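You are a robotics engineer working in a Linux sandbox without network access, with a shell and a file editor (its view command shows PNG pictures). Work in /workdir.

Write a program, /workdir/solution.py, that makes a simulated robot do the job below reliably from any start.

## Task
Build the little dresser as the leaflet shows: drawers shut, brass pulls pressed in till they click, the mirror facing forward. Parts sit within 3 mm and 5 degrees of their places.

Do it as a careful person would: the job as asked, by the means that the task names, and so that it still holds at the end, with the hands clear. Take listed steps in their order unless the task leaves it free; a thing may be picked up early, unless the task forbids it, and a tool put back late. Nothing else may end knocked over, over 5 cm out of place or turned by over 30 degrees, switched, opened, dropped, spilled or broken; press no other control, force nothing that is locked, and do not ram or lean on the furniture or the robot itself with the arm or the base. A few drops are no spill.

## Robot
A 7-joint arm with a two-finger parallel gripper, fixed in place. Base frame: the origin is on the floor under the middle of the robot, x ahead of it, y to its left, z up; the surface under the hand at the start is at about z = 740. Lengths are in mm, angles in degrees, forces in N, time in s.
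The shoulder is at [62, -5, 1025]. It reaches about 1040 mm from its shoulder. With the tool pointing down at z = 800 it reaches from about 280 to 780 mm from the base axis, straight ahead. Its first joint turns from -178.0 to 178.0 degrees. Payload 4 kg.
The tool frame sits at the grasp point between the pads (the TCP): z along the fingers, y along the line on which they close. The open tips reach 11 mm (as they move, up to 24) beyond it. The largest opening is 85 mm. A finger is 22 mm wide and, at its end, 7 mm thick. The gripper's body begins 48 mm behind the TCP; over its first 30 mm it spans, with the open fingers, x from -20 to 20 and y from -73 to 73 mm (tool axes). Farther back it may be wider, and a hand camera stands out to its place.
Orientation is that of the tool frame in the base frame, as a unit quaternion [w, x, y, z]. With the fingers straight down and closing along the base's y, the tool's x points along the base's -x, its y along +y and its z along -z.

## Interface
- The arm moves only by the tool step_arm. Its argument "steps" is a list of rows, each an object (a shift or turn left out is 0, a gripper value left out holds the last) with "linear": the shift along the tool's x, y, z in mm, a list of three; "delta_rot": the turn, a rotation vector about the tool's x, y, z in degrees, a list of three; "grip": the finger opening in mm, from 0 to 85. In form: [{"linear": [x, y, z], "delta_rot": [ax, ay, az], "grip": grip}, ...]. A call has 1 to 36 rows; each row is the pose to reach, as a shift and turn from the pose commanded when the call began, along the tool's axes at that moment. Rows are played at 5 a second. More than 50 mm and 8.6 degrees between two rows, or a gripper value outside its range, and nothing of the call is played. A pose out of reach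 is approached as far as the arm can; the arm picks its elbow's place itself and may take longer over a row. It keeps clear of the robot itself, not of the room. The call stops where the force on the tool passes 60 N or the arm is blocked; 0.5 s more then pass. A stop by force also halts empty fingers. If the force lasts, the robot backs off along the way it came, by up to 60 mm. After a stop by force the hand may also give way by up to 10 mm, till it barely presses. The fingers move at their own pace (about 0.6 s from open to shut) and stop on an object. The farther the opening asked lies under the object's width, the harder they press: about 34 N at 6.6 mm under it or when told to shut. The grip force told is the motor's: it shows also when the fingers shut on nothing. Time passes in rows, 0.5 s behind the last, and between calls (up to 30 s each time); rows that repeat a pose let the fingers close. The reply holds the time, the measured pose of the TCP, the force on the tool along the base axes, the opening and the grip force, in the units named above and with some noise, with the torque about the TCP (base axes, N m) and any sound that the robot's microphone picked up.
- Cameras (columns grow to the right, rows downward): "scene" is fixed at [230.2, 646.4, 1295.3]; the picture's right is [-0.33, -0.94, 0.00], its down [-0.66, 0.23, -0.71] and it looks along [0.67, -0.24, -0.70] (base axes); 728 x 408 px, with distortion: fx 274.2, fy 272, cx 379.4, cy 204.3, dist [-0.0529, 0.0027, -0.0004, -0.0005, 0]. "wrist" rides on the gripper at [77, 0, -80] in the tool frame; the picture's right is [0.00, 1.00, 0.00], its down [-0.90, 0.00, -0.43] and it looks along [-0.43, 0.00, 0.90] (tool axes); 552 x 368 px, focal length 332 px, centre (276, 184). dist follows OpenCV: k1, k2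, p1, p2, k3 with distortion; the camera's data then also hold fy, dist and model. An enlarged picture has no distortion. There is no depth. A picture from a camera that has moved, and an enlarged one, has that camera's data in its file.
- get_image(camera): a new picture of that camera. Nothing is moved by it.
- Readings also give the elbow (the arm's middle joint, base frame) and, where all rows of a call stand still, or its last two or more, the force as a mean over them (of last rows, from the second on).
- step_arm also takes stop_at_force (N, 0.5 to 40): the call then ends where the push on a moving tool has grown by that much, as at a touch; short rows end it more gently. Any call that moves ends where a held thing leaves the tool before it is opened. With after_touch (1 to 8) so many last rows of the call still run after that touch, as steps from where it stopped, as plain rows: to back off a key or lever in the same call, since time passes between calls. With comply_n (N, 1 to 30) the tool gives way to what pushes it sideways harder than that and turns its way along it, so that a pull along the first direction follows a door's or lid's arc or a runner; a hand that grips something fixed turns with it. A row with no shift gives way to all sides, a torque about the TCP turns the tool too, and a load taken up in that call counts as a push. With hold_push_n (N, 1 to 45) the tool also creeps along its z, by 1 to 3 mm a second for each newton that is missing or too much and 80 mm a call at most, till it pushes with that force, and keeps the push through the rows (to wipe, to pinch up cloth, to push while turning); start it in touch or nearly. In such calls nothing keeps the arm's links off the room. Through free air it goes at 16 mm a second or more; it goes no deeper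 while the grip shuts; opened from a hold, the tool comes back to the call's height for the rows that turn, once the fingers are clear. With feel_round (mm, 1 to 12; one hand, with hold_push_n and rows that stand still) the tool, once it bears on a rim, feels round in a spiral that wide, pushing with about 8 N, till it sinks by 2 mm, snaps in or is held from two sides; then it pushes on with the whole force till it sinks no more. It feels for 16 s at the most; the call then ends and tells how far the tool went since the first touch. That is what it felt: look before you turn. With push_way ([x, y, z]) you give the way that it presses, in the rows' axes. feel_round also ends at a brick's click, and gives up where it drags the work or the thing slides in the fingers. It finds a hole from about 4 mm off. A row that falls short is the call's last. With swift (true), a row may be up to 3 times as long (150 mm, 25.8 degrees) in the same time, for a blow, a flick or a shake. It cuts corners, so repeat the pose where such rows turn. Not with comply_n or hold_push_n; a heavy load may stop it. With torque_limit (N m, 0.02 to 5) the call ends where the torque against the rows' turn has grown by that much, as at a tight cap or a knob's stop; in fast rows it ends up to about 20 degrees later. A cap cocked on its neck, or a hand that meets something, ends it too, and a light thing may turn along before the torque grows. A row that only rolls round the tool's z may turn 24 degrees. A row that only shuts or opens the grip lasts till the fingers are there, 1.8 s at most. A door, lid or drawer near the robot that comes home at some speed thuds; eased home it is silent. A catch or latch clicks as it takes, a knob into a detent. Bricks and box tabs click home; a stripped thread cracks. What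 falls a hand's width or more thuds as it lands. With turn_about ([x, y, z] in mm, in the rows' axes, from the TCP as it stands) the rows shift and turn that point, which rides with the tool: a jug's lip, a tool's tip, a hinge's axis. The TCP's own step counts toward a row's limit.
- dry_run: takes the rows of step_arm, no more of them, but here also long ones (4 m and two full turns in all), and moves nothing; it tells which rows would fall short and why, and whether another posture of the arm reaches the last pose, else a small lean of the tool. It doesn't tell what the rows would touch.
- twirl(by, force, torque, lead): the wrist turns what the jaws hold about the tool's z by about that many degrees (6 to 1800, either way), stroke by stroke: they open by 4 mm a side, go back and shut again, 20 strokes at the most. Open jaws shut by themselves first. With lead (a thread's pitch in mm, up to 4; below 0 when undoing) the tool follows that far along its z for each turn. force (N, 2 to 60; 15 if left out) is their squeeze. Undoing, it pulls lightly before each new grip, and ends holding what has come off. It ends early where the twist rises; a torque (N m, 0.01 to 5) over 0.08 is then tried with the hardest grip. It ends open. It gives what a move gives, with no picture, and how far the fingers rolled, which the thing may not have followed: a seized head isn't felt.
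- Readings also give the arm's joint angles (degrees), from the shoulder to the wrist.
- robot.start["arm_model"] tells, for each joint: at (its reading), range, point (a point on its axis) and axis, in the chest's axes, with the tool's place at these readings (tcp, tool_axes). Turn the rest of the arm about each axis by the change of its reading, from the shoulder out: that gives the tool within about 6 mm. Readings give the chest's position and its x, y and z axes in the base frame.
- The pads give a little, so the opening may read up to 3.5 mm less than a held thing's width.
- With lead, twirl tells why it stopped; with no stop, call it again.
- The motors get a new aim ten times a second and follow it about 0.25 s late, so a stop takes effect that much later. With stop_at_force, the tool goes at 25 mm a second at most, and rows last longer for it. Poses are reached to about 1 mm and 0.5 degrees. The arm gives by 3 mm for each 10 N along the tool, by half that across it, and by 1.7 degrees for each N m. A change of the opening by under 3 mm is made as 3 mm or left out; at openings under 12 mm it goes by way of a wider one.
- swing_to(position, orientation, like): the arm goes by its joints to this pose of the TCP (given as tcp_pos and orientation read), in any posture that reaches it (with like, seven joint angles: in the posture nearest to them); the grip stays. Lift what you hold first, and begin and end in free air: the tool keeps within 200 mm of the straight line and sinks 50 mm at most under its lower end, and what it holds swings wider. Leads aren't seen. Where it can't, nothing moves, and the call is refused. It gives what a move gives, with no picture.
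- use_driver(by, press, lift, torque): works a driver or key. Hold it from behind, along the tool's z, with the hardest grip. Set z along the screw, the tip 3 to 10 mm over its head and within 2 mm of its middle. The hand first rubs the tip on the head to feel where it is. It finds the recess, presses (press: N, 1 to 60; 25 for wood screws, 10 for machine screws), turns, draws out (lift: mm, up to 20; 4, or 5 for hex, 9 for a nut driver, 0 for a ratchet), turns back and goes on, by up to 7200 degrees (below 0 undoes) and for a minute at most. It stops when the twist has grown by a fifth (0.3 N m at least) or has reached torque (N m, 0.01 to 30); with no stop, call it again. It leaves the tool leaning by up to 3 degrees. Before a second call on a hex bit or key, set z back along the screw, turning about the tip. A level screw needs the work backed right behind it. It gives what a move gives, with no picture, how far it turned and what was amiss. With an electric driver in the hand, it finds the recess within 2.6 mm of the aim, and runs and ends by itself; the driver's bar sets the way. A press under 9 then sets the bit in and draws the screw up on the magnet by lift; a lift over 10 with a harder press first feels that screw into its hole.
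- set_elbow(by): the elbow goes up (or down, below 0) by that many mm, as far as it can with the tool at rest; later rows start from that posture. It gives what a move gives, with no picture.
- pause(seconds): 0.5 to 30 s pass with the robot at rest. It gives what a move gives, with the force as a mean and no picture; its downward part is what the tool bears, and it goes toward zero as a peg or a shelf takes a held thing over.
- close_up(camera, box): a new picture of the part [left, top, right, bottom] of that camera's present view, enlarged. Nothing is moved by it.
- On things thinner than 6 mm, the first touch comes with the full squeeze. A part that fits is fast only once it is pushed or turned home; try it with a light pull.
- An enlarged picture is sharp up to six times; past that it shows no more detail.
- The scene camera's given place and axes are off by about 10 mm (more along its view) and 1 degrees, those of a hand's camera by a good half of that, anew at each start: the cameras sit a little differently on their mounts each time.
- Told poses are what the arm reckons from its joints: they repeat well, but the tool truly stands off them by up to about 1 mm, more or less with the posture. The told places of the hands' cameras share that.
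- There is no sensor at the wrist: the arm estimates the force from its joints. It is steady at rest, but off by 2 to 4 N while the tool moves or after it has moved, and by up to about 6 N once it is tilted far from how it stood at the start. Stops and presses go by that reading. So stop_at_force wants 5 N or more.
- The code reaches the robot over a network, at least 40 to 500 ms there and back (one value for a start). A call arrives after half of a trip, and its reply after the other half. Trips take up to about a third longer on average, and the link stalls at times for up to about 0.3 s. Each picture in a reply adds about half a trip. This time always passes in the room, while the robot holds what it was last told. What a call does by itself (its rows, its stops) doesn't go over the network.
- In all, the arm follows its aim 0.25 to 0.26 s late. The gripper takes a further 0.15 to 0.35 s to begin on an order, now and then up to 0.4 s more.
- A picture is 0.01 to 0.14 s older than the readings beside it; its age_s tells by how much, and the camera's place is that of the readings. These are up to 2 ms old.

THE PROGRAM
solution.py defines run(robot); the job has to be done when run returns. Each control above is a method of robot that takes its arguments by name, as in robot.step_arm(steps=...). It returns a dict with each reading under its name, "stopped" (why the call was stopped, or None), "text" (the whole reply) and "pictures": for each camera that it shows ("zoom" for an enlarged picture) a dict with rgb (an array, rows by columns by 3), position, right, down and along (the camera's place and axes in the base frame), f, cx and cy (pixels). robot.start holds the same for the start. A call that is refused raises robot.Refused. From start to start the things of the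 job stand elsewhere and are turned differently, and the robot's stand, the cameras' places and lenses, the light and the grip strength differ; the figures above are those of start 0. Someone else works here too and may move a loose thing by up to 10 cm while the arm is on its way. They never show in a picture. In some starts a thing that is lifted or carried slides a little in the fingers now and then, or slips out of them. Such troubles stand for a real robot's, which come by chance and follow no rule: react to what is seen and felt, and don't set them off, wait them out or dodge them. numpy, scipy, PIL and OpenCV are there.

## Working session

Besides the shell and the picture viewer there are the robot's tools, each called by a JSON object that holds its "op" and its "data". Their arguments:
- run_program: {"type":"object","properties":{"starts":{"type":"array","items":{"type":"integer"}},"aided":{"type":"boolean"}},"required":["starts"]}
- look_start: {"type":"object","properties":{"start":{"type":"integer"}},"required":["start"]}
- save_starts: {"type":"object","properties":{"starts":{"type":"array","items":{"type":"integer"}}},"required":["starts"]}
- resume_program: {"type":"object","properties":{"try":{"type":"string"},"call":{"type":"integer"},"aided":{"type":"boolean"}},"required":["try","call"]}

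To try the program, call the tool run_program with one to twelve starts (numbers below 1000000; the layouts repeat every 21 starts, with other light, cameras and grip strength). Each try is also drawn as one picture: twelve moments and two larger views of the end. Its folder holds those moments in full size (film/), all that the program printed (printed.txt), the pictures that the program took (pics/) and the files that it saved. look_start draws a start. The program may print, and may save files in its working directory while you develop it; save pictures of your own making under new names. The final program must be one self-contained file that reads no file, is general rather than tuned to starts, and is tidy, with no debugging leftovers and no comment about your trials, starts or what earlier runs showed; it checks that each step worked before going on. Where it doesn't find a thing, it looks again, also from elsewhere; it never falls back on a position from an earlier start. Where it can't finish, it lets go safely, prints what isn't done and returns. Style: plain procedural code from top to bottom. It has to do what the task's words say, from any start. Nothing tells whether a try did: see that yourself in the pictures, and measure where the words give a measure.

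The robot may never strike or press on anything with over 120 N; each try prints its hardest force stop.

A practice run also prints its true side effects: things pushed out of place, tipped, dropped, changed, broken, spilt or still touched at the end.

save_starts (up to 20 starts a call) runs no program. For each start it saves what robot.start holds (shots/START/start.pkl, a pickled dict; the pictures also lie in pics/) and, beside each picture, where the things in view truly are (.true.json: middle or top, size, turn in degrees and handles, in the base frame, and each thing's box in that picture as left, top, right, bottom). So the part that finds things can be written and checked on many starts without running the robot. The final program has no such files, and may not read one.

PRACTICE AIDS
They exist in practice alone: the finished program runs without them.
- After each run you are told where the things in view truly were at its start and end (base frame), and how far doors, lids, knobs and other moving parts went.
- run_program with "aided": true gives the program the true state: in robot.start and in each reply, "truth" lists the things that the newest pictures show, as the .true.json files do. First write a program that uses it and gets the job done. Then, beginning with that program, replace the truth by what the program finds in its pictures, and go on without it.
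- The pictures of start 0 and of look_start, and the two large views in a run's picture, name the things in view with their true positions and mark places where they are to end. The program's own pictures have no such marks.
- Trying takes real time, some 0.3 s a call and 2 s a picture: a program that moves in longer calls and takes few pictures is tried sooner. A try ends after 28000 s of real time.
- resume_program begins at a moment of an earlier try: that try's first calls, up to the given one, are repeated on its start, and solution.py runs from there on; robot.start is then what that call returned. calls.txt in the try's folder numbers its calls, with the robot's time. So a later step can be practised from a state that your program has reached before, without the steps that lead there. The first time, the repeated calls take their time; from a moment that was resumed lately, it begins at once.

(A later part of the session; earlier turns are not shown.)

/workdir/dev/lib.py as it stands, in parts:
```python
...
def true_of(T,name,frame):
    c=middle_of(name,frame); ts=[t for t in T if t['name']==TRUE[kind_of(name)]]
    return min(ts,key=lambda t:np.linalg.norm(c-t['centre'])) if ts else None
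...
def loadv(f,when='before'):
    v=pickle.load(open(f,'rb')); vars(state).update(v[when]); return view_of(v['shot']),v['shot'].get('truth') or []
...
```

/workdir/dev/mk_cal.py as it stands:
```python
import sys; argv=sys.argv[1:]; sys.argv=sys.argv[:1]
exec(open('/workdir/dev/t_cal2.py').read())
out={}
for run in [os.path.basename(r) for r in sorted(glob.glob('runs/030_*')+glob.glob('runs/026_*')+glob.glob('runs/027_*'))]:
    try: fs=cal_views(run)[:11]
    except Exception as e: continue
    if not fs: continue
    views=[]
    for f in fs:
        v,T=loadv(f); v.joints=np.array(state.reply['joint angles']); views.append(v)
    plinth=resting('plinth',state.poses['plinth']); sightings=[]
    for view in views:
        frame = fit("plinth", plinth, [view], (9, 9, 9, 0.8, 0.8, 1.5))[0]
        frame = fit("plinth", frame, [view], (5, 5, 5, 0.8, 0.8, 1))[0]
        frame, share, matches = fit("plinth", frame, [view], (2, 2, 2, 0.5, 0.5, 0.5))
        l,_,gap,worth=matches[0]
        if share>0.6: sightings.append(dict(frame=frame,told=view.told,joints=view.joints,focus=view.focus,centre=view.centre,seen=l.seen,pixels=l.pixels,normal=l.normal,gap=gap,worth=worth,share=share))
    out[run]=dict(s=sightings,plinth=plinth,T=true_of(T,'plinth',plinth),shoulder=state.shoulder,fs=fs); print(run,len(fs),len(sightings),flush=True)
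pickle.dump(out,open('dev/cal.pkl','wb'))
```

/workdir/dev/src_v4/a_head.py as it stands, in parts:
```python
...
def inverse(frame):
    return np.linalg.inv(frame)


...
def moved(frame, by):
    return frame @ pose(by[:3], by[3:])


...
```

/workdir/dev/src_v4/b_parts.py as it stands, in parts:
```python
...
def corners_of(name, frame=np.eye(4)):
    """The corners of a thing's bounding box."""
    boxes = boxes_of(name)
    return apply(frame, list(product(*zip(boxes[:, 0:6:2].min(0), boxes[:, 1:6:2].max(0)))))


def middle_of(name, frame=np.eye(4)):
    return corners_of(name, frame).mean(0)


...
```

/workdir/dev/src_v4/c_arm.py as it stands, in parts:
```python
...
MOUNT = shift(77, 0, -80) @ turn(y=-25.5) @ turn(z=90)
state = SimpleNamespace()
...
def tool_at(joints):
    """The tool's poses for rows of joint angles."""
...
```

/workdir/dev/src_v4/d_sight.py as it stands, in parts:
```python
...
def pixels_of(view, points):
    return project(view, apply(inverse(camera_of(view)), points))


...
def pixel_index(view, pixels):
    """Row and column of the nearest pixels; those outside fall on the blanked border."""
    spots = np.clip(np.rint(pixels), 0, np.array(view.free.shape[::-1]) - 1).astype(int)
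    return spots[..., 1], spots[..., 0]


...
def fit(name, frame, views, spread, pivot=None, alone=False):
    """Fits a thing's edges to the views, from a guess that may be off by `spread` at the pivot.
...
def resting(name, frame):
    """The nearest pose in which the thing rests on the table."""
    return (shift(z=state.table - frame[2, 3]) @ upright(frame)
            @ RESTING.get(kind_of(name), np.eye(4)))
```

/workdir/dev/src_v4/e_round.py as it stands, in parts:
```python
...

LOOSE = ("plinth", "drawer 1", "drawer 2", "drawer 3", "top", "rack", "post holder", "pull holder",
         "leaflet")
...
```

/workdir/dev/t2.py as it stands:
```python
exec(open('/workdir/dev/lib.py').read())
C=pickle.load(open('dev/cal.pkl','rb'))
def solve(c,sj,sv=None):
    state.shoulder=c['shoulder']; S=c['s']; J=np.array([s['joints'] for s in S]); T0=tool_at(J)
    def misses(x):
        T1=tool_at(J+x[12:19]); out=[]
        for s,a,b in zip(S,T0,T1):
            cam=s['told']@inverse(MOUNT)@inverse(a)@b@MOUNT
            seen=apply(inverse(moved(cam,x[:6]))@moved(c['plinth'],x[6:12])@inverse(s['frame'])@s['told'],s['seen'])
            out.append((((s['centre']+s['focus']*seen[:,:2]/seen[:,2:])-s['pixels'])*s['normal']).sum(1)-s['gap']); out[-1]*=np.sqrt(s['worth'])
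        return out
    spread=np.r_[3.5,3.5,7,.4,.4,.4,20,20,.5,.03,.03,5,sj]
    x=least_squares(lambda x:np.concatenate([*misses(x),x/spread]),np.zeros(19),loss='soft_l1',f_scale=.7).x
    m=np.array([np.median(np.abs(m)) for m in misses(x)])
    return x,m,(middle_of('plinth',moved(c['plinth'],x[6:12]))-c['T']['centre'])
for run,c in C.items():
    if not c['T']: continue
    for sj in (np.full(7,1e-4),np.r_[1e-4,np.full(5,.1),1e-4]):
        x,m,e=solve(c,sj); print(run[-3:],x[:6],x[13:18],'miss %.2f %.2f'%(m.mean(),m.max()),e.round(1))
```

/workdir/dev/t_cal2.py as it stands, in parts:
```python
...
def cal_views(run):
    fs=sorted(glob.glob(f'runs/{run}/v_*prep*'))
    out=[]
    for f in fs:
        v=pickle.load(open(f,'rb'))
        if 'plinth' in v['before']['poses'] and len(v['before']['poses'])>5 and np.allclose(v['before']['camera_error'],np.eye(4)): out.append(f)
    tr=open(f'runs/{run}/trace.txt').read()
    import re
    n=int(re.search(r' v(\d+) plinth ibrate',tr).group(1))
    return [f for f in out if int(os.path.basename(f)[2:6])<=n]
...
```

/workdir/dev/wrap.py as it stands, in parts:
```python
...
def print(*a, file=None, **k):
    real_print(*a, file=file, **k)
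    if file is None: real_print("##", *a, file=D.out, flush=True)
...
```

```bash
cd /workdir; export OMP_NUM_THREADS=1; sed -i 's/cal_views(run)\[:11\]/cal_views(run)[-11:]/; s/        l,_,gap,worth=matches\[0\]/        if not matches: continue\n        l,_,gap,worth=matches[0]/' dev/mk_cal.py; python3 dev/mk_cal.py | xargs;  timeout 500 python3 dev/t2.py
```

```text
026_start117 9 9 026_start118 9 9 026_start119 11 11 027_start120 10 10 027_start121 11 11 027_start122 11 11 027_start123 10 10 027_start124 11 11 030_start134 10 10 030_start135 10 10 030_start136 11 11 030_start137 10 10 030_start138 9 9 030_start139 9 9 030_start140 11 11 030_start141 11 11 030_start142 11 11 030_start143 10 10 030_start144 10 10 030_start145 11 11
117 [ 0.77 -3.66 -0.69 -0.19 -0.55 -0.1 ] [ 0. -0.  0. -0.  0.] miss 0.25 0.39 [ 0.1 -0.9  0.5]
117 [ 0.71 -3.69 -1.24 -0.23 -0.55 -0.1 ] [ 0.09 -0.03  0.04 -0.01 -0.04] miss 0.25 0.39 [-0.5 -0.8  0.5]
118 [-3.96 -1.42  3.48 -0.02  0.09 -0.14] [-0.  0.  0.  0.  0.] miss 0.26 0.42 [ 0.2 -0.2  0.9]
118 [-4.24 -1.05  2.92  0.01  0.14 -0.21] [ 0.01  0.07  0.01 -0.01  0.04] miss 0.26 0.42 [ 0.3 -1.   1.3]
119 [ 3.48 -4.45  9.18 -0.4   0.06  0.09] [-0. -0. -0. -0. -0.] miss 0.23 0.37 [ 0.2 -0.5  0.4]
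119 [ 3.3  -4.36  8.99 -0.4   0.08  0.05] [ 0.05  0.09 -0.04 -0.04  0.01] miss 0.23 0.37 [ 0.4 -1.   0.4]
120 [-0.48 -4.66 -6.13  0.24  0.35 -0.28] [ 0. -0.  0. -0. -0.] miss 0.21 0.36 [-0.   0.7  1. ]
120 [-0.63 -4.57 -6.55  0.24  0.37 -0.29] [ 0.18  0.01 -0.02 -0.02 -0.01] miss 0.21 0.37 [-0.3  0.2  0.1]
121 [ 0.11  0.65  0.95 -0.23 -0.35  0.31] [0. 0. 0. 0. 0.] miss 0.16 0.27 [-0.1  0.2  0.5]
121 [ 0.08  0.72  0.73 -0.23 -0.34  0.31] [ 0.03  0.04  0.01 -0.01  0.01] miss 0.16 0.28 [-0.4 -0.1  0.5]
122 [-2.74  0.55 -8.9   0.19  0.32 -0.47] [-0.  0. -0. -0. -0.] miss 0.25 0.42 [-0.5 -0.8  0.5]
122 [-2.74  0.46 -8.74  0.18  0.32 -0.49] [-0.04  0.07 -0.01 -0.01 -0.01] miss 0.24 0.44 [ 0.3 -0.9  0.7]
123 [-5.4   1.06  8.1   0.01  0.46 -0.2 ] [-0.  0. -0.  0. -0.] miss 0.27 0.36 [-1.1  0.3  1.1]
123 [-4.8   0.82  9.24  0.04  0.36 -0.06] [-0.03  0.01 -0.06  0.09 -0.01] miss 0.23 0.31 [-0.  -0.1  0.4]
124 [ 9.16 -7.88  1.7   0.07 -0.31  0.52] [-0.  0. -0.  0. -0.] miss 0.26 0.34 [-0.1 -0.2  0.7]
124 [ 9.23 -8.02  2.17  0.07 -0.32  0.51] [ 0.01  0.13 -0.06  0.01 -0.02] miss 0.25 0.30 [ 1.3 -0.4  0.4]
134 [ 0.96  2.52  1.64 -0.2   0.11 -0.03] [ 0. -0.  0. -0. -0.] miss 0.22 0.28 [ 0.2 -1.2  1.3]
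134 [ 1.02  2.16  2.07 -0.23  0.09  0.06] [-0.05  0.    0.1  -0.02 -0.05] miss 0.22 0.29 [-0.1 -1.2  0.8]
135 [-0.6   1.14 -0.7   0.31  0.29 -0.17] [ 0. -0. -0.  0. -0.] miss 0.25 0.38 [0.5 0.6 1.1]
135 [-0.35  0.96 -0.49  0.3   0.25 -0.15] [ 0.06 -0.06 -0.01  0.03 -0.04] miss 0.25 0.39 [0.7 0.9 0.5]
136 [-4.16 -3.18 -7.2  -0.46 -0.28 -0.31] [-0.  0.  0.  0.  0.] miss 0.22 0.30 [0.2 0.3 0.5]
136 [-4.06 -3.23 -7.08 -0.45 -0.29 -0.28] [-0.03  0.03 -0.02  0.05 -0.  ] miss 0.21 0.30 [0.9 0.3 0.7]
137 [ -2.4    4.31 -13.72  -0.31   0.21  -0.5 ] [-0. -0. -0. -0. -0.] miss 0.20 0.43 [-0.7  0.1 -0. ]
137 [ -2.98   4.36 -13.58  -0.32   0.3   -0.69] [-0.03  0.15 -0.06 -0.13  0.04] miss 0.16 0.38 [-0.1  0.1  0.4]
138 [ -5.52  -1.13 -11.2   -0.22   1.16  -0.34] [ 0. -0.  0.  0.  0.] miss 0.20 0.31 [-0.2  0.1  0.5]
138 [ -5.18  -0.99 -11.72  -0.21   1.1   -0.25] [ 0.08 -0.08  0.01  0.04 -0.  ] miss 0.19 0.31 [-0.7  0.2  0.6]
139 [ 1.77 -5.86 -9.25 -0.59 -0.16  0.28] [0. 0. 0. 0. 0.] miss 0.20 0.43 [0.6 0.5 0.7]
139 [ 1.74 -5.8  -9.28 -0.57 -0.15  0.26] [-0.04  0.12  0.06 -0.   -0.  ] miss 0.19 0.37 [ 1.4 -0.6  0.8]
140 [ -3.44  -2.63 -11.77  -0.23  -0.78   0.54] [-0.  0.  0.  0.  0.] miss 0.20 0.31 [-0.5 -0.7  0.5]
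140 [ -3.35  -2.58 -11.8   -0.22  -0.78   0.55] [-0.02  0.01 -0.01  0.03  0.01] miss 0.19 0.31 [-0.3 -0.9  0.8]
141 [ 0.41 -0.85 -5.54 -0.09  0.14  0.07] [-0. -0. -0. -0. -0.] miss 0.26 0.42 [-0.1 -0.5  0.5]
141 [ 0.26 -0.73 -5.46 -0.06  0.15 -0.04] [ 0.11 -0.07 -0.11 -0.03  0.01] miss 0.23 0.38 [-0.6  0.4  0. ]
142 [-1.89 -3.86  4.79  0.52  0.07 -0.51] [ 0.  0.  0. -0. -0.] miss 0.27 0.32 [ 0.5 -0.3  0.5]
142 [-1.99 -3.88  4.66  0.51  0.09 -0.51] [-0.02  0.06  0.03 -0.03  0.  ] miss 0.27 0.32 [ 0.2 -0.7  0.7]
143 [-2.3   0.24 -7.21 -0.11  0.44 -0.94] [ 0.  0.  0. -0. -0.] miss 0.46 1.07 [-0.9 -1.2  4.4]
143 [ 0.4  -2.56 -3.75 -0.36 -0.07 -0.41] [-0.02 -0.07  0.27  0.01 -0.39] miss 0.24 0.34 [-0.7 -0.7 -0.6]
144 [1.27 4.   8.53 0.55 0.16 0.06] [-0.  0. -0.  0. -0.] miss 0.24 0.34 [0.4 0.1 1. ]
144 [1.49 3.91 9.03 0.56 0.12 0.1 ] [ 0.06  0.11 -0.07  0.03 -0.01] miss 0.22 0.28 [ 1.3 -0.8  0.4]
145 [-0.47 -0.48  7.9   0.41  0.61  0.45] [-0.  0. -0.  0. -0.] miss 0.31 0.40 [ 0.4 -0.8  0.6]
145 [-0.37 -0.47  8.47  0.44  0.59  0.41] [ 0.01  0.08 -0.15  0.07  0.  ] miss 0.27 0.37 [ 2.2 -0.1  0.6]
```

```bash
cd /workdir; export OMP_NUM_THREADS=1; cat > dev/t3.py <<'E'
src=open('/workdir/dev/t2.py').read(); exec(src[:src.index('for run,c in')])
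import os
for run in ('030_start143','030_start145','030_start137'):
  c=C[run]
  for sj in (np.full(7,1e-4),np.r_[1e-4,np.full(5,.1),1e-4],np.r_[1e-4,np.full(5,.4),1e-4]):
    x,m,e=solve(c,sj); print(run[-3:],x[:6],x[13:18],'miss %.2f %.2f'%(m.mean(),m.max()),e.round(1))
    loadv(c['fs'][0]); poses=deepcopy(state.poses); E=[]
    for f in sorted(glob.glob(f'runs/{run}/v_*prep*'))[:10]:
        v,T=loadv(f); J=np.array(state.reply['joint angles']); a,b=tool_at([J,J+x[12:19]])
        v.told=v.told@inverse(MOUNT)@inverse(a)@b@MOUNT; state.camera_error=moved(np.eye(4),x[:6]); state.poses=deepcopy(poses)
        for name in ('plinth','top','drawer 1','drawer 2','drawer 3'):
            p=pixels_of(v,corners_of(name,poses[name]))
            if v.free[pixel_index(v,p)].all():
                fr=fit(name,resting(name,poses[name]),[v],(6,6,2,.3,.3,1.5))[0]; fr,sh,_=fit(name,fr,[v],(2,2,2,.3,.3,.5))
                t=true_of(T,name,fr)
                if sh>.6 and t: E.append(middle_of(name,fr)-t['centre'])
    E=np.array(E); print('    n',len(E),'mean',E.mean(0),'sd',E.std(0))
E
timeout 550 python3 dev/t3.py
```

```text
143 [-2.3   0.24 -7.21 -0.11  0.44 -0.94] [ 0.  0.  0. -0. -0.] miss 0.46 1.07 [-0.9 -1.2  4.4]
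    n 8 mean [-0.21 -1.98  2.91] sd [2.06 1.21 1.95]
143 [ 0.4  -2.56 -3.75 -0.36 -0.07 -0.41] [-0.02 -0.07  0.27  0.01 -0.39] miss 0.24 0.34 [-0.7 -0.7 -0.6]
    n 8 mean [-0.47 -0.49 -1.58] sd [0.36 0.68 0.93]
143 [ 0.43 -2.63 -3.62 -0.37 -0.08 -0.4 ] [-0.04 -0.09  0.29  0.01 -0.4 ] miss 0.24 0.34 [-0.8 -0.6 -0.5]
    n 8 mean [-0.44 -0.43 -1.59] sd [0.35 0.67 0.9 ]
145 [-0.47 -0.48  7.9   0.41  0.61  0.45] [-0.  0. -0.  0. -0.] miss 0.31 0.40 [ 0.4 -0.8  0.6]
    n 8 mean [-0.29 -0.42 -1.41] sd [0.5  0.81 1.29]
145 [-0.37 -0.47  8.47  0.44  0.59  0.41] [ 0.01  0.08 -0.15  0.07  0.  ] miss 0.27 0.37 [ 2.2 -0.1  0.6]
    n 8 mean [ 1.89 -0.65 -0.97] sd [0.51 0.84 1.22]
145 [-0.38 -0.43  8.43  0.44  0.6   0.4 ] [ 0.04  0.1  -0.17  0.07  0.01] miss 0.27 0.37 [ 2.4 -0.2  0.5]
    n 8 mean [ 1.97 -0.7  -0.99] sd [0.51 0.86 1.21]
137 [ -2.4    4.31 -13.72  -0.31   0.21  -0.5 ] [-0. -0. -0. -0. -0.] miss 0.20 0.43 [-0.7  0.1 -0. ]
    n 8 mean [-0.37  0.06 -1.06] sd [0.35 0.59 0.78]
137 [ -2.98   4.36 -13.58  -0.32   0.3   -0.69] [-0.03  0.15 -0.06 -0.13  0.04] miss 0.16 0.38 [-0.1  0.1  0.4]
    n 8 mean [-0.1   0.28 -0.79] sd [0.26 0.57 0.81]
137 [ -3.01   4.34 -13.57  -0.32   0.3   -0.69] [-0.03  0.2  -0.07 -0.13  0.04] miss 0.16 0.36 [ 0.1 -0.2  0.5]
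    n 8 mean [-0.08  0.01 -0.77] sd [0.31 0.56 0.82]
```

```bash
cd /workdir; export OMP_NUM_THREADS=1; grep -n "\.told\|camera_error" src/*.py dev/wrap.py dev/lib.py | cut -c1-140; sed -n '/^== post 1/,$p' runs/030_start145/trace.txt | grep -v "swing_to\|pause" | head -90 | cut -c1-150
```

```text
src/c_arm.py:21:    state.camera_error = np.eye(4)
src/d_sight.py:99:            corners = apply(inverse(MOUNT @ state.camera_error), list(product(*box[:6].reshape(3, 2))))
src/d_sight.py:126:    return view.told @ state.camera_error
src/d_sight.py:252:            middle_of(part, place) - view.told[:3, 3]), 5, 60))
src/d_sight.py:313:               - np.linalg.norm(view.told[:3, 3] - point) / 3000)
src/d_sight.py:394:            to_camera = inverse(moved(lines.view.told, x[:6])) @ moved(plinth, x[6:])
src/dd_loose.py:156:        scale = view.focus / np.linalg.norm(middle - view.told[:3, 3])
src/dd_loose.py:209:    spots = np.concatenate([patch.place + np.outer(np.linspace(0, 0.5, 80), view.told[:3, 3] - patch.place)
src/dd_loose.py:213:        scale = view.focus / np.linalg.norm(spots - view.told[:3, 3], axis=1)
src/e_round.py:173:                state.camera_error = error
src/g_job.py:225:            if rest.stand and views[0].told[2, 2] < -0.6:
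dev/wrap.py:134:    say("camera", offset(np.eye(4), state.camera_error))
== post 1 from call 433, real 1803 s
-- plan #433 post 1 -1 w12 tool [   0.    0.   92. -125. -125.   -5.]  0s
 #434 take g60 at [443.2, 408.1, 955.3] F [1 1 0] w 60.2  
 v437 post holder refine 0.77/189 0.3 1.2 -0.8 0.1 0.0 0.1 e 0.1 -0.2 -0.8 0.4
 v438 post 1 _stock 0.66/155 -0.1 0.2 -0.0 -0.1 0.1 -0.1 e -0.1 -0.7 -0.9 0.3
 #439 take g26 at [720.9, 249.0, 910.8] F [0 1 0] w 25.9  
 #440 take [ 0.9  0.  56.1] at [724.0, 252.7, 854.6] F [ 0  2 -1] w 25.9  
 #441 take [-0.  0. 20.] at [725.7, 254.2, 834.8] F [0 1 0] w 25.9  
 #442 take g0 at [726.0, 254.3, 834.7] F [-1  1 -1] w 12.2  
 #443 lift [  2.8   0.  -31.9] at [725.8, 254.1, 867.2] F [1 2 0] w 12.2  
 v449 post 1 t_held 0.94/120 -0.2 0.1 -0.1 -0.0 0.2 -0.0 e 0.5 0.5 -0.5 -0.2
 v449 plinth resser 0.83/548 -0.1 0.2 0.4 0.2 0.0 0.3 e -0.2 0.7 0.6 0.1
 v449 top resser 0.85/451 0.1 0.1 0.0 0.1 0.1 -0.0 e -0.4 0.4 -0.4 -0.0
 #450 put_in [-2.9 -0.5 30.2] at [329.1, 293.0, 1005.6] F [1 1 1] w 12.2  
 v452 post 1 t_held 0.95/118 -0.5 0.1 0.2 -0.0 -0.1 -0.0 e 0.1 -0.4 -1.3 -0.2
 v452 plinth resser 0.85/567 -0.3 -0.1 -0.2 0.0 0.1 0.0 e -0.5 0.6 0.5 0.1
 v452 top resser 0.88/444 0.0 0.1 -0.0 0.0 0.0 -0.0 e -0.6 0.3 -0.6 -0.0
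 #453 put_in [ 0.1 -0.1  1.5] at [329.1, 292.8, 1004.5] F [1 0 0] w 12.2  
!#454 push_home [-1.5  0.  17.6] at [329.2, 292.8, 989.0] F [-1  0  5] w 12.2  
 #455 let_go g26 at [329.1, 292.7, 989.1] F [0 1 1] w 26.2  
 #456 let_go [ -0.   0. -75.] at [334.7, 294.5, 1061.5] F [1 1 0] w 26.2  
 v457 plinth resser 0.77/395 0.1 0.1 -0.5 0.1 -0.1 0.0 e -0.3 0.7 -0.0 0.1
 v457 top resser 0.77/271 0.2 0.1 -0.1 0.1 0.1 0.0 e -0.4 0.2 -1.2 0.0
 v457 post 1 _place 0.84/47 -0.1 -0.1 -0.0 0.1 -0.3 0.3 e -0.3 -0.3 -1.4 0.4
   placed post 1 [ 0.88  0.65 -0.11 -0.35  0.13  0.29]
== post 2 from call 457, real 1872 s
-- plan #457 post 2 -1 w12 tool [   0.    0.   92. -122. -122.  -11.]  0s
 #458 take g60 at [334.6, 294.5, 1061.3] F [1 0 0] w 60.5  
 v462 post holder refine 0.73/119 0.0 0.2 -0.4 0.0 -0.0 -0.1 e 0.1 0.0 -0.4 0.3
 v463 post 2 _stock 0.53/142 -0.1 0.2 -0.1 -0.0 0.1 0.0 e -0.4 0.2 -0.4 0.3
 #464 take g26 at [754.8, 211.3, 908.9] F [0 2 1] w 26.2  
 #465 take [ 0.5 -0.3 54.9] at [760.9, 219.1, 855.0] F [1 0 1] w 26.2  
 #466 take [-0.  0. 20.] at [764.0, 222.2, 835.0] F [-1  0  1] w 26.2  
 #467 take g0 at [763.4, 221.8, 835.7] F [0 0 2] w 12.2  
 #468 lift [  5.6  -0.  -31.5] at [763.6, 221.7, 867.6] F [1 1 0] w 12.2  
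 v474 post 2 t_held 0.86/103 -0.7 0.1 0.1 -0.1 -0.4 -0.0 e -0.0 0.3 -0.8 -0.1
 v474 plinth resser 0.82/611 -0.4 -0.0 0.7 -0.1 -0.0 -0.0 e -0.7 0.7 0.6 0.1
 v474 top resser 0.88/471 0.0 -0.0 0.1 0.0 0.0 0.0 e -0.8 0.3 -0.4 0.0
 #475 put_in [-5.  -0.3 29.9] at [280.8, 424.3, 1007.3] F [-1  1  1] w 12.2  
 v477 post 2 t_held 0.90/107 -0.7 -0.2 0.2 -0.2 -0.2 0.1 e -0.5 -0.5 -0.1 0.3
 v477 plinth resser 0.89/578 0.3 -0.3 0.3 -0.0 0.0 -0.0 e -0.4 0.4 0.9 0.1
 v477 top resser 0.95/396 -0.1 -0.1 -0.0 0.1 0.0 0.0 e -0.5 0.1 -0.2 0.0
 #478 put_in [-0.1  0.1  2. ] at [280.9, 424.4, 1004.8] F [0 2 0] w 12.2  
!#479 push_home [-3.2  0.1 17.4] at [280.8, 424.4, 989.7] F [-1  0  4] w 12.2  
 #480 let_go g26 at [280.9, 424.3, 989.8] F [-1  0  0] w 26.2  
 #481 let_go [  0.   0. -75.] at [293.3, 429.0, 1061.1] F [-1  2  0] w 26.2  
 v482 plinth resser 0.70/363 -0.4 0.1 -0.3 -0.2 -0.0 0.4 e -0.8 0.5 0.6 0.6
 v482 top resser 0.73/184 -0.0 0.3 -0.0 -0.0 0.0 -0.1 e -1.0 1.0 -0.5 0.4
 v482 post 2 _place 0.80/41 0.0 -0.1 -0.0 0.4 -0.0 -0.2 e -0.3 0.4 -0.4 0.3
   placed post 2 [ 1.01  0.56 -0.61  0.23  0.37 -0.25]
== mirror from call 482, real 1940 s
-- plan #482 mirror -2 w8 tool [ -9.   0. 100.   0. 170.   0.]  0s
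 #483 take g60 at [293.3, 429.0, 1061.0] F [0 2 0] w 60.5  
 v487 rack refine 0.89/536 -0.1 -0.6 -0.7 -0.1 -0.0 0.0 e 0.1 -1.2 -0.7 0.1
 v488 mirror _stock 0.89/416 1.9 0.1 -0.0 0.1 0.0 0.0 e 1.1 -0.2 -0.8 0.1
 #489 take g30 at [95.1, 710.4, 919.5] F [2 2 1] w 30.4  
 #490 take [-0.9  0.2 55.3] at [100.6, 719.0, 864.4] F [-1  2 -1] w 30.4  
 #491 take [ 0.  0. 20.] at [102.4, 721.5, 844.7] F [ 0  0 -1] w 30.4  
 #492 take g0 at [102.4, 721.6, 845.0] F [-1  0 -1] w 8.0  
 #493 lift [ -5.9   0.  -33.5] at [102.6, 721.9, 879.0] F [-1  1 -2] w 8.0  
 v500 mirror t_held 0.92/255 -0.3 -0.5 0.1 0.4 -0.3 0.5 e 1.5 -1.2 -1.1 -0.5
 v500 plinth resser 0.69/350 -0.7 -0.1 -0.4 -0.1 -0.2 -0.1 e -1.5 0.3 0.2 0.5
 v500 post 1 resser 0.57/44 0.0 -0.0 -0.0 0.5 -0.2 -0.1 e -2.4 -0.3 -1.5 -0.3
 v500 post 2 resser 0.00/0 -0.0 0.0 0.0 0.0 -0.0 0.0 e -1.4 0.4 -0.7 0.2
 #501 put_in [ 6.9  0.9 28.2] at [308.5, 347.3, 1100.1] F [ 1  0 -1] w 8.0  
 v503 mirror t_held 0.94/244 -0.1 -0.2 0.2 0.3 0.3 0.2 e 0.7 -0.8 -1.8 -0.1
 v503 plinth resser 0.82/337 1.5 -0.4 -0.5 -0.1 0.1 -0.1 e 0.0 -0.1 -0.3 0.4
 v503 post 1 resser 0.87/59 -0.0 -0.0 -0.0 -0.1 0.4 -0.2 e -0.1 -0.1 -2.0 -0.6
 v503 post 2 resser 0.00/0 -0.0 -0.0 0.0 0.0 -0.0 0.0 e 0.6 0.2 -1.4 0.1
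!#504 put_in [ 7.5 -0.7 56.5] at [307.5, 349.6, 1053.7] F [ 1  2 -1] w 8.0 stopped in row 18: touch 
## At the mirror: the mirror met something on its way in.
-- recover #504 lost [] held mirror
 #505 withdraw [  0.2 -50.   -0.2] at [354.9, 365.6, 1053.0] F [-2  1  1] w 8.0  
 v515 mirror t_held 0.49/280 0.0 -1.4 -0.1 1.8 0.2 1.0 e 16.0 -2.8 -5.7 -1.0 tilt 31
-- slid mirror [-0.1  0.  -0.2 -0.   0.2  0. ]
 v515 rack refine 0.98/473 0.1 0.2 -0.7 -0.1 -0.0 -0.0 e 0.2 -0.9 -0.7 0.1
!#516 set_down [ 5.8  0.5 29.5] at [208.5, 650.3, 878.2] F [2 0 0] w 8.0 stopped in row 7: touch 
!#517 set_down [1.1 0.4 7.4] at [209.5, 650.4, 878.0] F [ 1 -3 10] w 8.0  
 v519 mirror t_held 0.43/259 0.0 -0.9 -0.1 1.3 0.2 0.5 e 15.6 -2.3 -5.4 -1.6 tilt 31
-- slid mirror [-0.   0.  -0.1  0.   0.1 -0. ]
 v519 rack refine 0.96/492 0.2 0.0 -0.5 -0.1 -0.0 -0.0 e 0.4 -0.9 -0.5 0.1
!#520 set_down [ 3.6  0.2 13.7] at [209.0, 651.8, 877.7] F [ 1  0 -2] w 8.0 stopped in row 3: touch 
!#521 set_down [ 2.4 -0.7  6.6] at [208.3, 650.9, 877.2] F [0 0 6] w 8.0  
 v523 mirror t_held 0.46/261 -0.3 -0.7 0.1 0.9 -0.2 0.6 e 8.5 -1.8 -5.5 -1.8 tilt 31
-- slid mirror [ 1.5  0.  -1.1  0.   8.2  0. ]
 v523 rack refine 0.98/496 -0.0 -0.1 -0.6 -0.1 -0.0 0.0 e 0.4 -1.0 -0.6 0.1
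!#524 set_down [ 1.1 -1.4 13.5] at [207.6, 650.4, 876.1] F [0 0 1] w 8.0 stopped in row 3: touch 
!#525 set_down [-0.8 -1.3  6.2] at [208.4, 650.4, 874.0] F [-1  0  5] w 8.0  
 v527 mirror t_held 0.48/232 -0.1 -0.7 0.0 1.0 -0.0 0.1 e 9.8 -2.1 -6.9 -0.4 tilt 27
 v527 rack refine 0.99/406 0.2 -0.2 -0.6 -0.1 -0.0 -0.0 e 0.6 -1.2 -0.6 0.1
```

```bash
cd /workdir; sed -n '/#525 set_down/,$p' runs/030_start145/trace.txt | grep -v "swing_to\|pause" | grep -v "rack refine" | tail -75 | cut -c1-150
```

```text
 v589 drawer 1 _parts 0.52/7 -0.2 -0.1 0.1 0.0 -0.1 -0.1 e 0.0 3.4 0.3 0.0
 v589 drawer 2 _parts 0.68/5 -0.1 0.1 -0.0 0.0 0.1 0.2 e -1.3 -0.1 0.0 0.2
 v589 drawer 3 _parts 0.00/0 -0.0 -0.0 -0.0 0.0 0.0 -0.0 e -1.3 0.2 -0.2 0.2
 v589 top _parts 0.89/316 -0.0 -0.1 -0.1 0.4 -0.1 -0.0 e -1.0 0.0 -0.7 0.0
 v589 pull 1 _parts 0.00/0 -0.0 0.0 0.0 0.0 -0.0 0.0 e 0.4 4.4 -0.7 0.2
 v589 pull 2 _parts 0.00/0 0.0 -0.0 0.0 -0.0 -0.0 0.0 e -0.6 -0.2 -0.7 0.2
 v589 pull 3 _parts 0.00/0 0.0 0.0 0.0 0.0 -0.0 -0.0 e -0.9 0.2 -0.4 0.2
 v589 post 1 _parts 0.35/9 -0.1 -0.1 0.0 -0.2 0.2 -0.0 e 6.9 10.7 -4.8 1.2 tilt 17
 v589 post 2 _parts 0.87/94 0.2 -0.1 -0.4 -0.3 -0.2 0.4 e -0.4 0.9 -1.4 0.4
-- plan #589 mirror -6 w8 tool [-27.   0. 100.   0. 160.   0.]  1s
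 #590 take g60 at [268.5, 481.4, 1071.4] F [ 1  2 -1] w 60.5  
 v595 mirror _stock 0.87/432 0.7 0.1 -0.0 -0.2 0.0 0.6 e 11.6 -1.2 -0.8 -0.2
 #596 take g30 at [185.8, 613.8, 915.8] F [1 2 1] w 30.1  
 #597 take [-0.7 -0.1 55.3] at [196.8, 631.0, 864.5] F [-2  1  0] w 30.4  
 #598 take [ 0.  0. 20.] at [200.9, 636.2, 845.6] F [-1  2  0] w 30.4  
 #599 take g0 at [200.8, 636.2, 845.7] F [ 0  2 -1] w 8.0  
 #600 lift [-11.6   0.  -31.9] at [200.8, 636.3, 879.1] F [ 0  1 -3] w 8.0  
 #602 put_in [  92.4  -17.3 -176.2] at [151.2, 410.3, 1209.8] F [ 0  0 -3] w 8.0  
 v608 mirror t_held 0.81/249 -0.1 0.1 -0.3 0.8 0.3 0.0 e 6.3 -0.8 -6.1 -0.2
-- slid mirror [ 6.4  0.   2.7 -0.  -0.  -0. ]
 v608 plinth resser 0.69/360 0.3 0.1 -0.5 0.0 -0.0 -0.1 e -0.8 0.4 -0.1 0.1
 v608 post 1 resser 0.34/55 0.0 -0.1 -0.0 1.2 0.1 -0.2 e 7.1 9.6 -5.6 1.0 tilt 17
 v608 post 2 resser 0.00/0 -0.0 -0.0 -0.0 0.0 -0.0 -0.0 e -0.1 0.6 -1.5 -0.1
 #609 put_in [ 3.3 -0.8 24.8] at [312.7, 339.0, 1105.4] F [-1  2  1] w 8.0  
 v611 mirror t_held 0.78/264 -0.1 0.0 -0.3 0.6 0.5 -0.0 e 6.6 -0.7 -5.8 -0.2
 v611 plinth resser 0.68/373 -0.1 -0.2 -0.1 -0.0 -0.1 -0.0 e -0.9 0.2 -0.2 0.1
 v611 post 1 resser 0.40/65 0.0 0.0 0.0 0.3 1.4 -0.6 e 8.0 9.3 -5.7 0.4 tilt 17
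 v611 post 2 resser 0.00/0 0.0 0.0 0.0 0.0 -0.0 -0.0 e -0.5 0.5 -1.5 -0.1
 #612 put_in [19.3 -1.2 53.6] at [313.1, 339.3, 1048.1] F [-1  2  0] w 8.0  
 v614 mirror t_held 0.80/194 -0.0 -0.1 -0.2 0.4 -0.1 0.1 e 6.9 -0.3 -5.8 0.2 tilt 1
 v614 plinth resser 0.70/408 0.1 -0.2 -0.1 -0.1 -0.0 0.0 e -0.7 0.0 -0.2 0.1
 v614 post 1 resser 0.63/162 -0.1 -0.3 -0.0 1.8 -1.2 0.2 e 6.9 7.4 -6.3 0.5 tilt 17
 v614 post 2 resser 0.00/0 -0.0 -0.0 -0.0 0.0 0.0 -0.0 e -0.4 0.7 -1.6 -0.1
 #615 put_in [ 1.7 -2.   1.3] at [315.4, 339.2, 1046.0] F [-1  0 -1] w 8.0  
 #616 wriggle [ 1.9 -0.1  4.6] at [315.4, 338.8, 1041.1] F [ 0  1 -2] w 8.0  
 #617 wriggle [0.5 0.5 1.3] at [315.1, 338.8, 1039.7] F [ 1  2 -1] w 8.0  
 #618 push_home [ 4.  -0.5 11.4] at [315.1, 339.3, 1027.9] F [ 0  2 -1] w 8.0  
 v620 mirror t_held 0.79/147 -0.0 -0.2 -0.4 0.1 0.6 -0.1 e 1.2 -0.5 -6.1 0.2
-- slid mirror [ 4.6  0.  -1.8 -0.   0.1 -0. ]
 #621 push_home [-2.1  0.1  7. ] at [313.4, 343.0, 1023.0] F [0 2 3] w 8.0  
 #622 take_up_play [-0.3  0.9 -0.6] at [312.4, 342.8, 1023.4] F [0 1 1] w 8.0  
 #623 let_go g30 at [312.6, 342.6, 1022.3] F [-1  0  0] w 30.4  
 #624 let_go [  0.  -0. -75.] at [322.9, 317.8, 1093.3] F [ 0  2 -1] w 30.4  
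 v625 plinth resser 0.55/375 -0.2 0.7 0.5 -0.3 -0.0 -0.3 e -0.9 0.7 0.3 -0.2
 v625 post 1 resser 0.48/53 0.0 -0.1 0.0 2.0 1.4 -0.2 e 6.4 5.7 -7.1 -0.0 tilt 15
 v625 post 2 resser 0.71/39 -0.0 0.2 0.0 -0.9 0.0 0.0 e -1.7 2.3 -1.2 -0.4 tilt 2
 v625 mirror _place 0.66/139 0.1 1.3 -0.1 0.3 -0.2 -2.6 e 3.2 -0.2 7.3 0.7 tilt 7
   placed mirror [ 2.53 -1.72 -0.73  0.7   0.15  1.92]
 #626 inspect g85 at [322.9, 317.8, 1093.1] F [ 0  2 -1] w 84.8  
 v637 plinth refine 0.59/1441 0.2 -0.1 -0.8 0.0 -0.3 0.3 e -0.7 0.7 0.2 0.1
 v637 right side _parts 0.68/12 0.2 -0.0 -0.1 -0.1 -0.1 -0.1 e -1.0 1.3 0.4 -0.1
 v637 left side _parts 0.50/4 0.1 -0.0 0.0 0.0 -0.0 0.0 e -0.1 1.1 -0.6 0.3
 v637 back _parts 0.00/0 0.0 0.0 0.0 0.0 -0.0 -0.0 e -0.0 -0.1 0.1 0.4
 v637 drawer 1 _parts 0.91/59 -0.3 -2.2 -0.4 0.7 -0.1 -0.1 e 0.2 1.4 0.2 -0.0
 v637 drawer 2 _parts 0.83/50 0.1 0.4 0.1 -0.6 -0.0 -0.0 e -0.8 0.7 -0.5 -0.1
 v637 drawer 3 _parts 0.79/33 0.4 0.6 0.2 0.1 0.1 -0.2 e -0.5 1.1 -0.2 -0.0
 v637 top _parts 0.86/545 -0.0 0.0 0.1 0.3 -0.1 0.0 e -0.9 0.4 -0.8 0.0
 v637 pull 1 _parts 0.00/0 -0.0 -0.0 0.0 0.0 -0.0 -0.0 e 0.7 4.8 -1.0 0.1
 v637 pull 2 _parts 0.00/0 0.0 -0.0 0.0 0.0 -0.0 0.0 e -0.4 0.1 -1.0 0.1
 v637 pull 3 _parts 0.00/0 0.0 0.0 0.0 -0.0 -0.0 -0.0 e -0.8 0.5 -0.7 0.1
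 v637 post 1 _parts 0.45/99 -0.4 0.1 -0.2 -1.9 -1.0 0.4 e 5.3 5.7 -6.8 0.6 tilt 15
 v637 post 2 _parts 0.80/95 0.1 0.1 0.2 1.1 1.1 0.4 e -0.5 0.3 -0.8 0.3 tilt 2
 v637 mirror _parts 0.46/427 1.0 -0.3 -1.3 -0.3 -0.7 0.9 e 3.7 -2.0 6.2 2.0 tilt 7
 v637 right side nspect 0.77/12 0.2 0.0 -0.1 -0.1 -0.1 -0.1 e -0.9 1.4 0.4 -0.1
 v637 left side nspect 0.00/0 -0.0 0.0 0.0 0.0 -0.0 0.0 e -0.1 1.1 -0.6 0.3
 v637 back nspect 0.00/0 0.0 0.0 0.0 0.0 -0.0 -0.0 e -0.0 -0.1 0.1 0.4
 v637 drawer 1 nspect 0.91/59 -0.3 -2.2 -0.4 0.7 -0.1 -0.1 e 0.2 1.4 0.2 -0.0
 v637 drawer 2 nspect 0.84/25 0.0 0.2 0.1 -0.0 -0.0 0.0 e -0.9 0.3 -0.2 -0.0
 v637 drawer 3 nspect 0.78/33 0.3 0.6 0.2 0.0 0.1 -0.2 e -0.5 1.1 -0.3 -0.1
 v637 top nspect 0.87/544 -0.0 0.0 0.1 0.3 -0.1 0.0 e -0.9 0.4 -0.8 0.0
 v637 post 1 nspect 0.51/92 -0.1 0.3 -0.2 -1.8 0.1 0.5 e 6.7 5.8 -6.7 0.9 tilt 15
 v637 post 2 nspect 0.83/92 0.1 0.1 0.2 1.2 1.1 0.4 e -0.5 0.3 -0.9 0.4 tilt 2
 v637 mirror nspect 0.47/421 0.8 -0.4 -1.3 -0.4 -0.7 1.0 e 3.5 -2.1 6.1 2.0 tilt 7
## Not quite in place: drawer 1, post 1, mirror.
## calls 637 real 2435 s
```

```bash
cd /workdir; sed -n '/^== pull 1/,/^== post 1/p' runs/030_start145/trace.txt | grep -v "swing_to\|pause" | grep -v "holder\|take " | cut -c1-150
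```

```text
== pull 1 from call 316, real 1479 s
-- plan #316 pull 1 -46 w15.999999999999998 tool [   0.   -3.   23. -125. -125.   -4.] rest None [553. 221. 748.] tilt 0 8s
   brass 1.00
 v321 pull 1 True e 0.6 -0.7 -0.1 -0.1
 #326 lift [  2.1  -0.  -29.9] at [543.7, 390.6, 805.8] F [ 0  1 -1] w 16.0  
 #330 set_down [-1.9  0.  29.9] at [552.5, 216.9, 774.5] F [-1  0 -1] w 16.0  
 #331 set_down [-0.5  0.   7.5] at [552.9, 217.1, 769.2] F [0 0 3] w 16.0  
!#332 set_down [ 0.   0.  -0.7] at [552.9, 217.1, 769.2] F [0 0 4] w 16.0  
 #333 let_go g30.0 at [552.8, 217.1, 769.2] F [0 1 0] w 30.1  
 #334 let_go [  0.   0. -75.] at [552.5, 211.8, 842.4] F [-1  2  0] w 30.1  
-- plan #334 pull 1 -21 w16 tool [   0.  -22.   20. -112.  112.   28.]  0s
 v340 fit_pull 0.07 [ 0.7 -0.4  0.   0.   0.   0.5] e 0.3 -0.6 0.0 0.5
   brass 0.99
 v340 pull 1 True e 0.3 -0.6 0.0 0.5
 #345 lift [-14.1   0.  -26.5] at [552.8, 197.5, 796.0] F [ 0  2 -1] w 16.0  
 v350 plinth resser 0.52/190 1.4 -0.6 0.1 -0.0 -0.1 1.4 e 0.0 -0.2 0.1 1.5
 v350 drawer 1 resser 0.93/57 0.1 0.2 0.8 -0.1 0.0 -0.2 e 0.6 0.7 0.1 1.2
 #351 put_in [-15.1  -3.3   9.5] at [435.1, 403.8, 799.5] F [0 1 1] w 16.0  
 v352 plinth resser 0.77/291 -1.2 -1.3 0.5 -0.0 0.1 -0.0 e -1.2 -1.5 0.6 1.5
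 v352 drawer 1 resser 0.96/85 -0.1 -0.0 0.1 -0.0 -0.0 -0.2 e -0.5 -0.6 0.6 1.0
 #353 put_in [-1.3  1.5 -0.3] at [434.6, 401.3, 800.1] F [-1  1  0] w 16.0  
!#354 press_home [-9.7  0.   5.1] at [424.9, 397.3, 800.2] F [ 2  1 -3] w 16.0  {'heard': 'snap'}
 #355 let_go g26 at [423.7, 397.1, 799.9] F [ 0  0 -1] w 25.9  
 #356 let_go [ -0.   0. -75.] at [465.2, 389.0, 862.6] F [-1  1 -1] w 25.9  
 v357 plinth resser 0.85/453 1.0 1.8 0.0 0.0 0.1 -1.2 e -0.3 0.2 0.6 0.3
 v357 drawer 1 resser 0.98/140 0.2 -0.4 -0.3 0.0 -0.1 0.4 e 0.1 0.7 0.4 0.2
   brass 0.61
   placed pull 1 [ 0.66 -0.    0.26  0.12 -0.   -0.  ]
== pull 2 from call 357, real 1591 s
-- plan #357 pull 2 -41 w15.999999999999998 tool [   0.   -3.   23. -125. -125.   -4.] rest None [588. 221. 748.] tilt 0 7s
   brass 1.00
 v361 pull 2 True e -0.0 -0.7 -0.1 -0.1
 #366 lift [  2.1   0.  -29.9] at [571.5, 361.9, 806.1] F [ 0  2 -1] w 16.0  
 #369 set_down [-2.1  0.  29.9] at [587.5, 217.6, 774.1] F [0 0 0] w 16.0  
!#370 set_down [-0.5  0.   7.5] at [588.1, 217.5, 769.4] F [ 0 -1  4] w 16.0  
!#371 set_down [ 0.   0.  -0.7] at [588.2, 217.5, 769.4] F [ 0 -1  4] w 16.0  
 #372 let_go g30.0 at [587.6, 217.5, 767.8] F [ 1  0 -1] w 30.1  
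 #373 let_go [  0.   0. -75.] at [587.7, 212.2, 842.7] F [1 1 0] w 30.1  
-- plan #373 pull 2 -15 w16 tool [   0.  -20.   20. -116.  116.   21.]  0s
 v379 fit_pull 0.07 [ 0.9 -0.2  0.   0.   0.   0.2] e -0.6 -0.4 0.0 0.2
   brass 0.98
 v379 pull 2 True e -0.6 -0.4 0.0 0.2
 #384 lift [-10.3  -0.  -28.2] at [588.0, 200.4, 796.9] F [-1  1 -2] w 16.0  
 v388 plinth resser 0.84/337 -0.1 0.1 -0.0 0.0 -0.1 -0.1 e -0.4 0.4 0.6 0.2
 v388 drawer 2 resser 0.89/47 -1.0 -0.8 0.2 -0.0 0.1 -0.3 e -0.4 0.9 -0.1 0.0
 #389 put_in [-16.3   1.5   6.3] at [431.4, 404.8, 842.8] F [ 2  1 -1] w 16.0  
 v390 plinth resser 0.92/438 -0.1 0.0 0.1 0.1 -0.1 -0.1 e -0.5 0.4 0.7 0.1
 v390 drawer 2 resser 0.96/94 -0.2 -0.2 0.2 0.0 0.0 -0.1 e -0.7 0.7 0.3 -0.1
 #391 put_in [-1.5  0.9  0.6] at [430.9, 403.1, 842.6] F [ 2  2 -1] w 16.0  
!#392 press_home [-10.3  -0.    3.8] at [420.8, 399.8, 843.2] F [2 2 2] w 16.0  {'heard': 'snap'}
 #393 let_go g26 at [420.3, 399.4, 842.7] F [0 2 0] w 25.9  
 #394 let_go [ -0.  -0. -75.] at [444.2, 408.0, 912.6] F [-1  2  0] w 25.9  
 v395 plinth resser 0.82/528 0.3 0.2 -0.3 0.1 -0.1 -0.0 e -0.2 0.6 0.4 0.1
 v395 drawer 2 resser 0.97/146 -0.2 0.5 0.0 0.0 0.0 0.0 e -0.1 -0.0 -0.0 -0.1
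   brass 0.53
   placed pull 2 [-1.03 -1.12  0.29 -0.02  0.01 -0.  ]
== pull 3 from call 395, real 1705 s
-- plan #395 pull 3 -41 w15.999999999999998 tool [   0.   -3.   23. -125. -125.   -4.] rest None [588. 221. 748.] tilt 0 7s
   brass 0.99
 v399 pull 3 True e -0.4 -0.7 -0.3 -0.1
 #404 lift [  2.1  -0.  -29.9] at [598.6, 333.5, 806.6] F [ 0  1 -1] w 16.0  
 #407 set_down [-2.1  0.  29.9] at [587.5, 217.0, 775.3] F [0 0 0] w 16.0  
!#408 set_down [-0.5  0.   7.5] at [587.8, 217.3, 769.9] F [-2  0  4] w 16.0  
 #409 set_down [ 0.   0.  -0.7] at [587.9, 217.3, 769.9] F [-1  0  4] w 16.0  
 #410 let_go g30.0 at [587.4, 217.2, 768.4] F [-1  2  0] w 30.1  
 #411 let_go [  0.   0. -75.] at [587.6, 211.8, 843.6] F [ 0  2 -1] w 30.1  
-- plan #411 pull 3 -15 w16 tool [   0.  -20.   20. -116.  116.   21.]  0s
 v417 fit_pull 0.08 [ 0.2 -0.1  0.   0.   0.   0.3] e -0.2 -0.4 0.0 0.3
   brass 0.98
 v417 pull 3 True e -0.2 -0.4 0.0 0.3
 #422 lift [-10.3   0.  -28.2] at [587.7, 200.7, 796.6] F [ 0  1 -2] w 16.0  
 v426 plinth resser 0.86/441 -0.2 0.0 -0.0 0.0 -0.0 -0.1 e -0.4 0.7 0.4 -0.0
 v426 drawer 3 resser 0.79/47 -0.2 -0.4 -0.1 -0.0 -0.0 0.0 e 0.1 1.5 -0.5 0.1
 #427 put_in [-17.    0.8   6. ] at [431.2, 404.6, 885.3] F [0 2 2] w 16.0  
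 v428 plinth resser 0.86/543 0.2 -0.3 0.3 -0.0 0.0 0.0 e -0.2 0.3 0.6 0.0
 v428 drawer 3 resser 0.93/97 -0.5 -0.7 0.4 -0.0 0.0 0.0 e -0.2 0.4 0.1 0.1
 #429 put_in [-1.2  0.3  0.7] at [429.7, 404.0, 884.8] F [2 2 0] w 16.0  
!#430 press_home [-10.3  -0.    3.8] at [420.6, 400.3, 885.3] F [ 3 -1  1] w 16.0  {'heard': 'snap'}
 #431 let_go g26 at [419.6, 400.2, 884.2] F [0 0 2] w 25.9  
 #432 let_go [ -0.   0. -75.] at [443.2, 408.1, 955.3] F [1 1 0] w 25.9  
 v433 plinth resser 0.85/699 0.1 0.2 -0.4 -0.0 -0.3 -0.2 e -0.0 0.5 0.3 -0.2
 v433 drawer 3 resser 0.97/142 0.2 0.5 -0.2 0.1 -0.0 -0.1 e 0.2 -0.2 -0.4 -0.2
   brass 0.59
   placed pull 3 [-0.29 -1.06  0.53 -0.14  0.1  -0.  ]
== post 1 from call 433, real 1803 s
```

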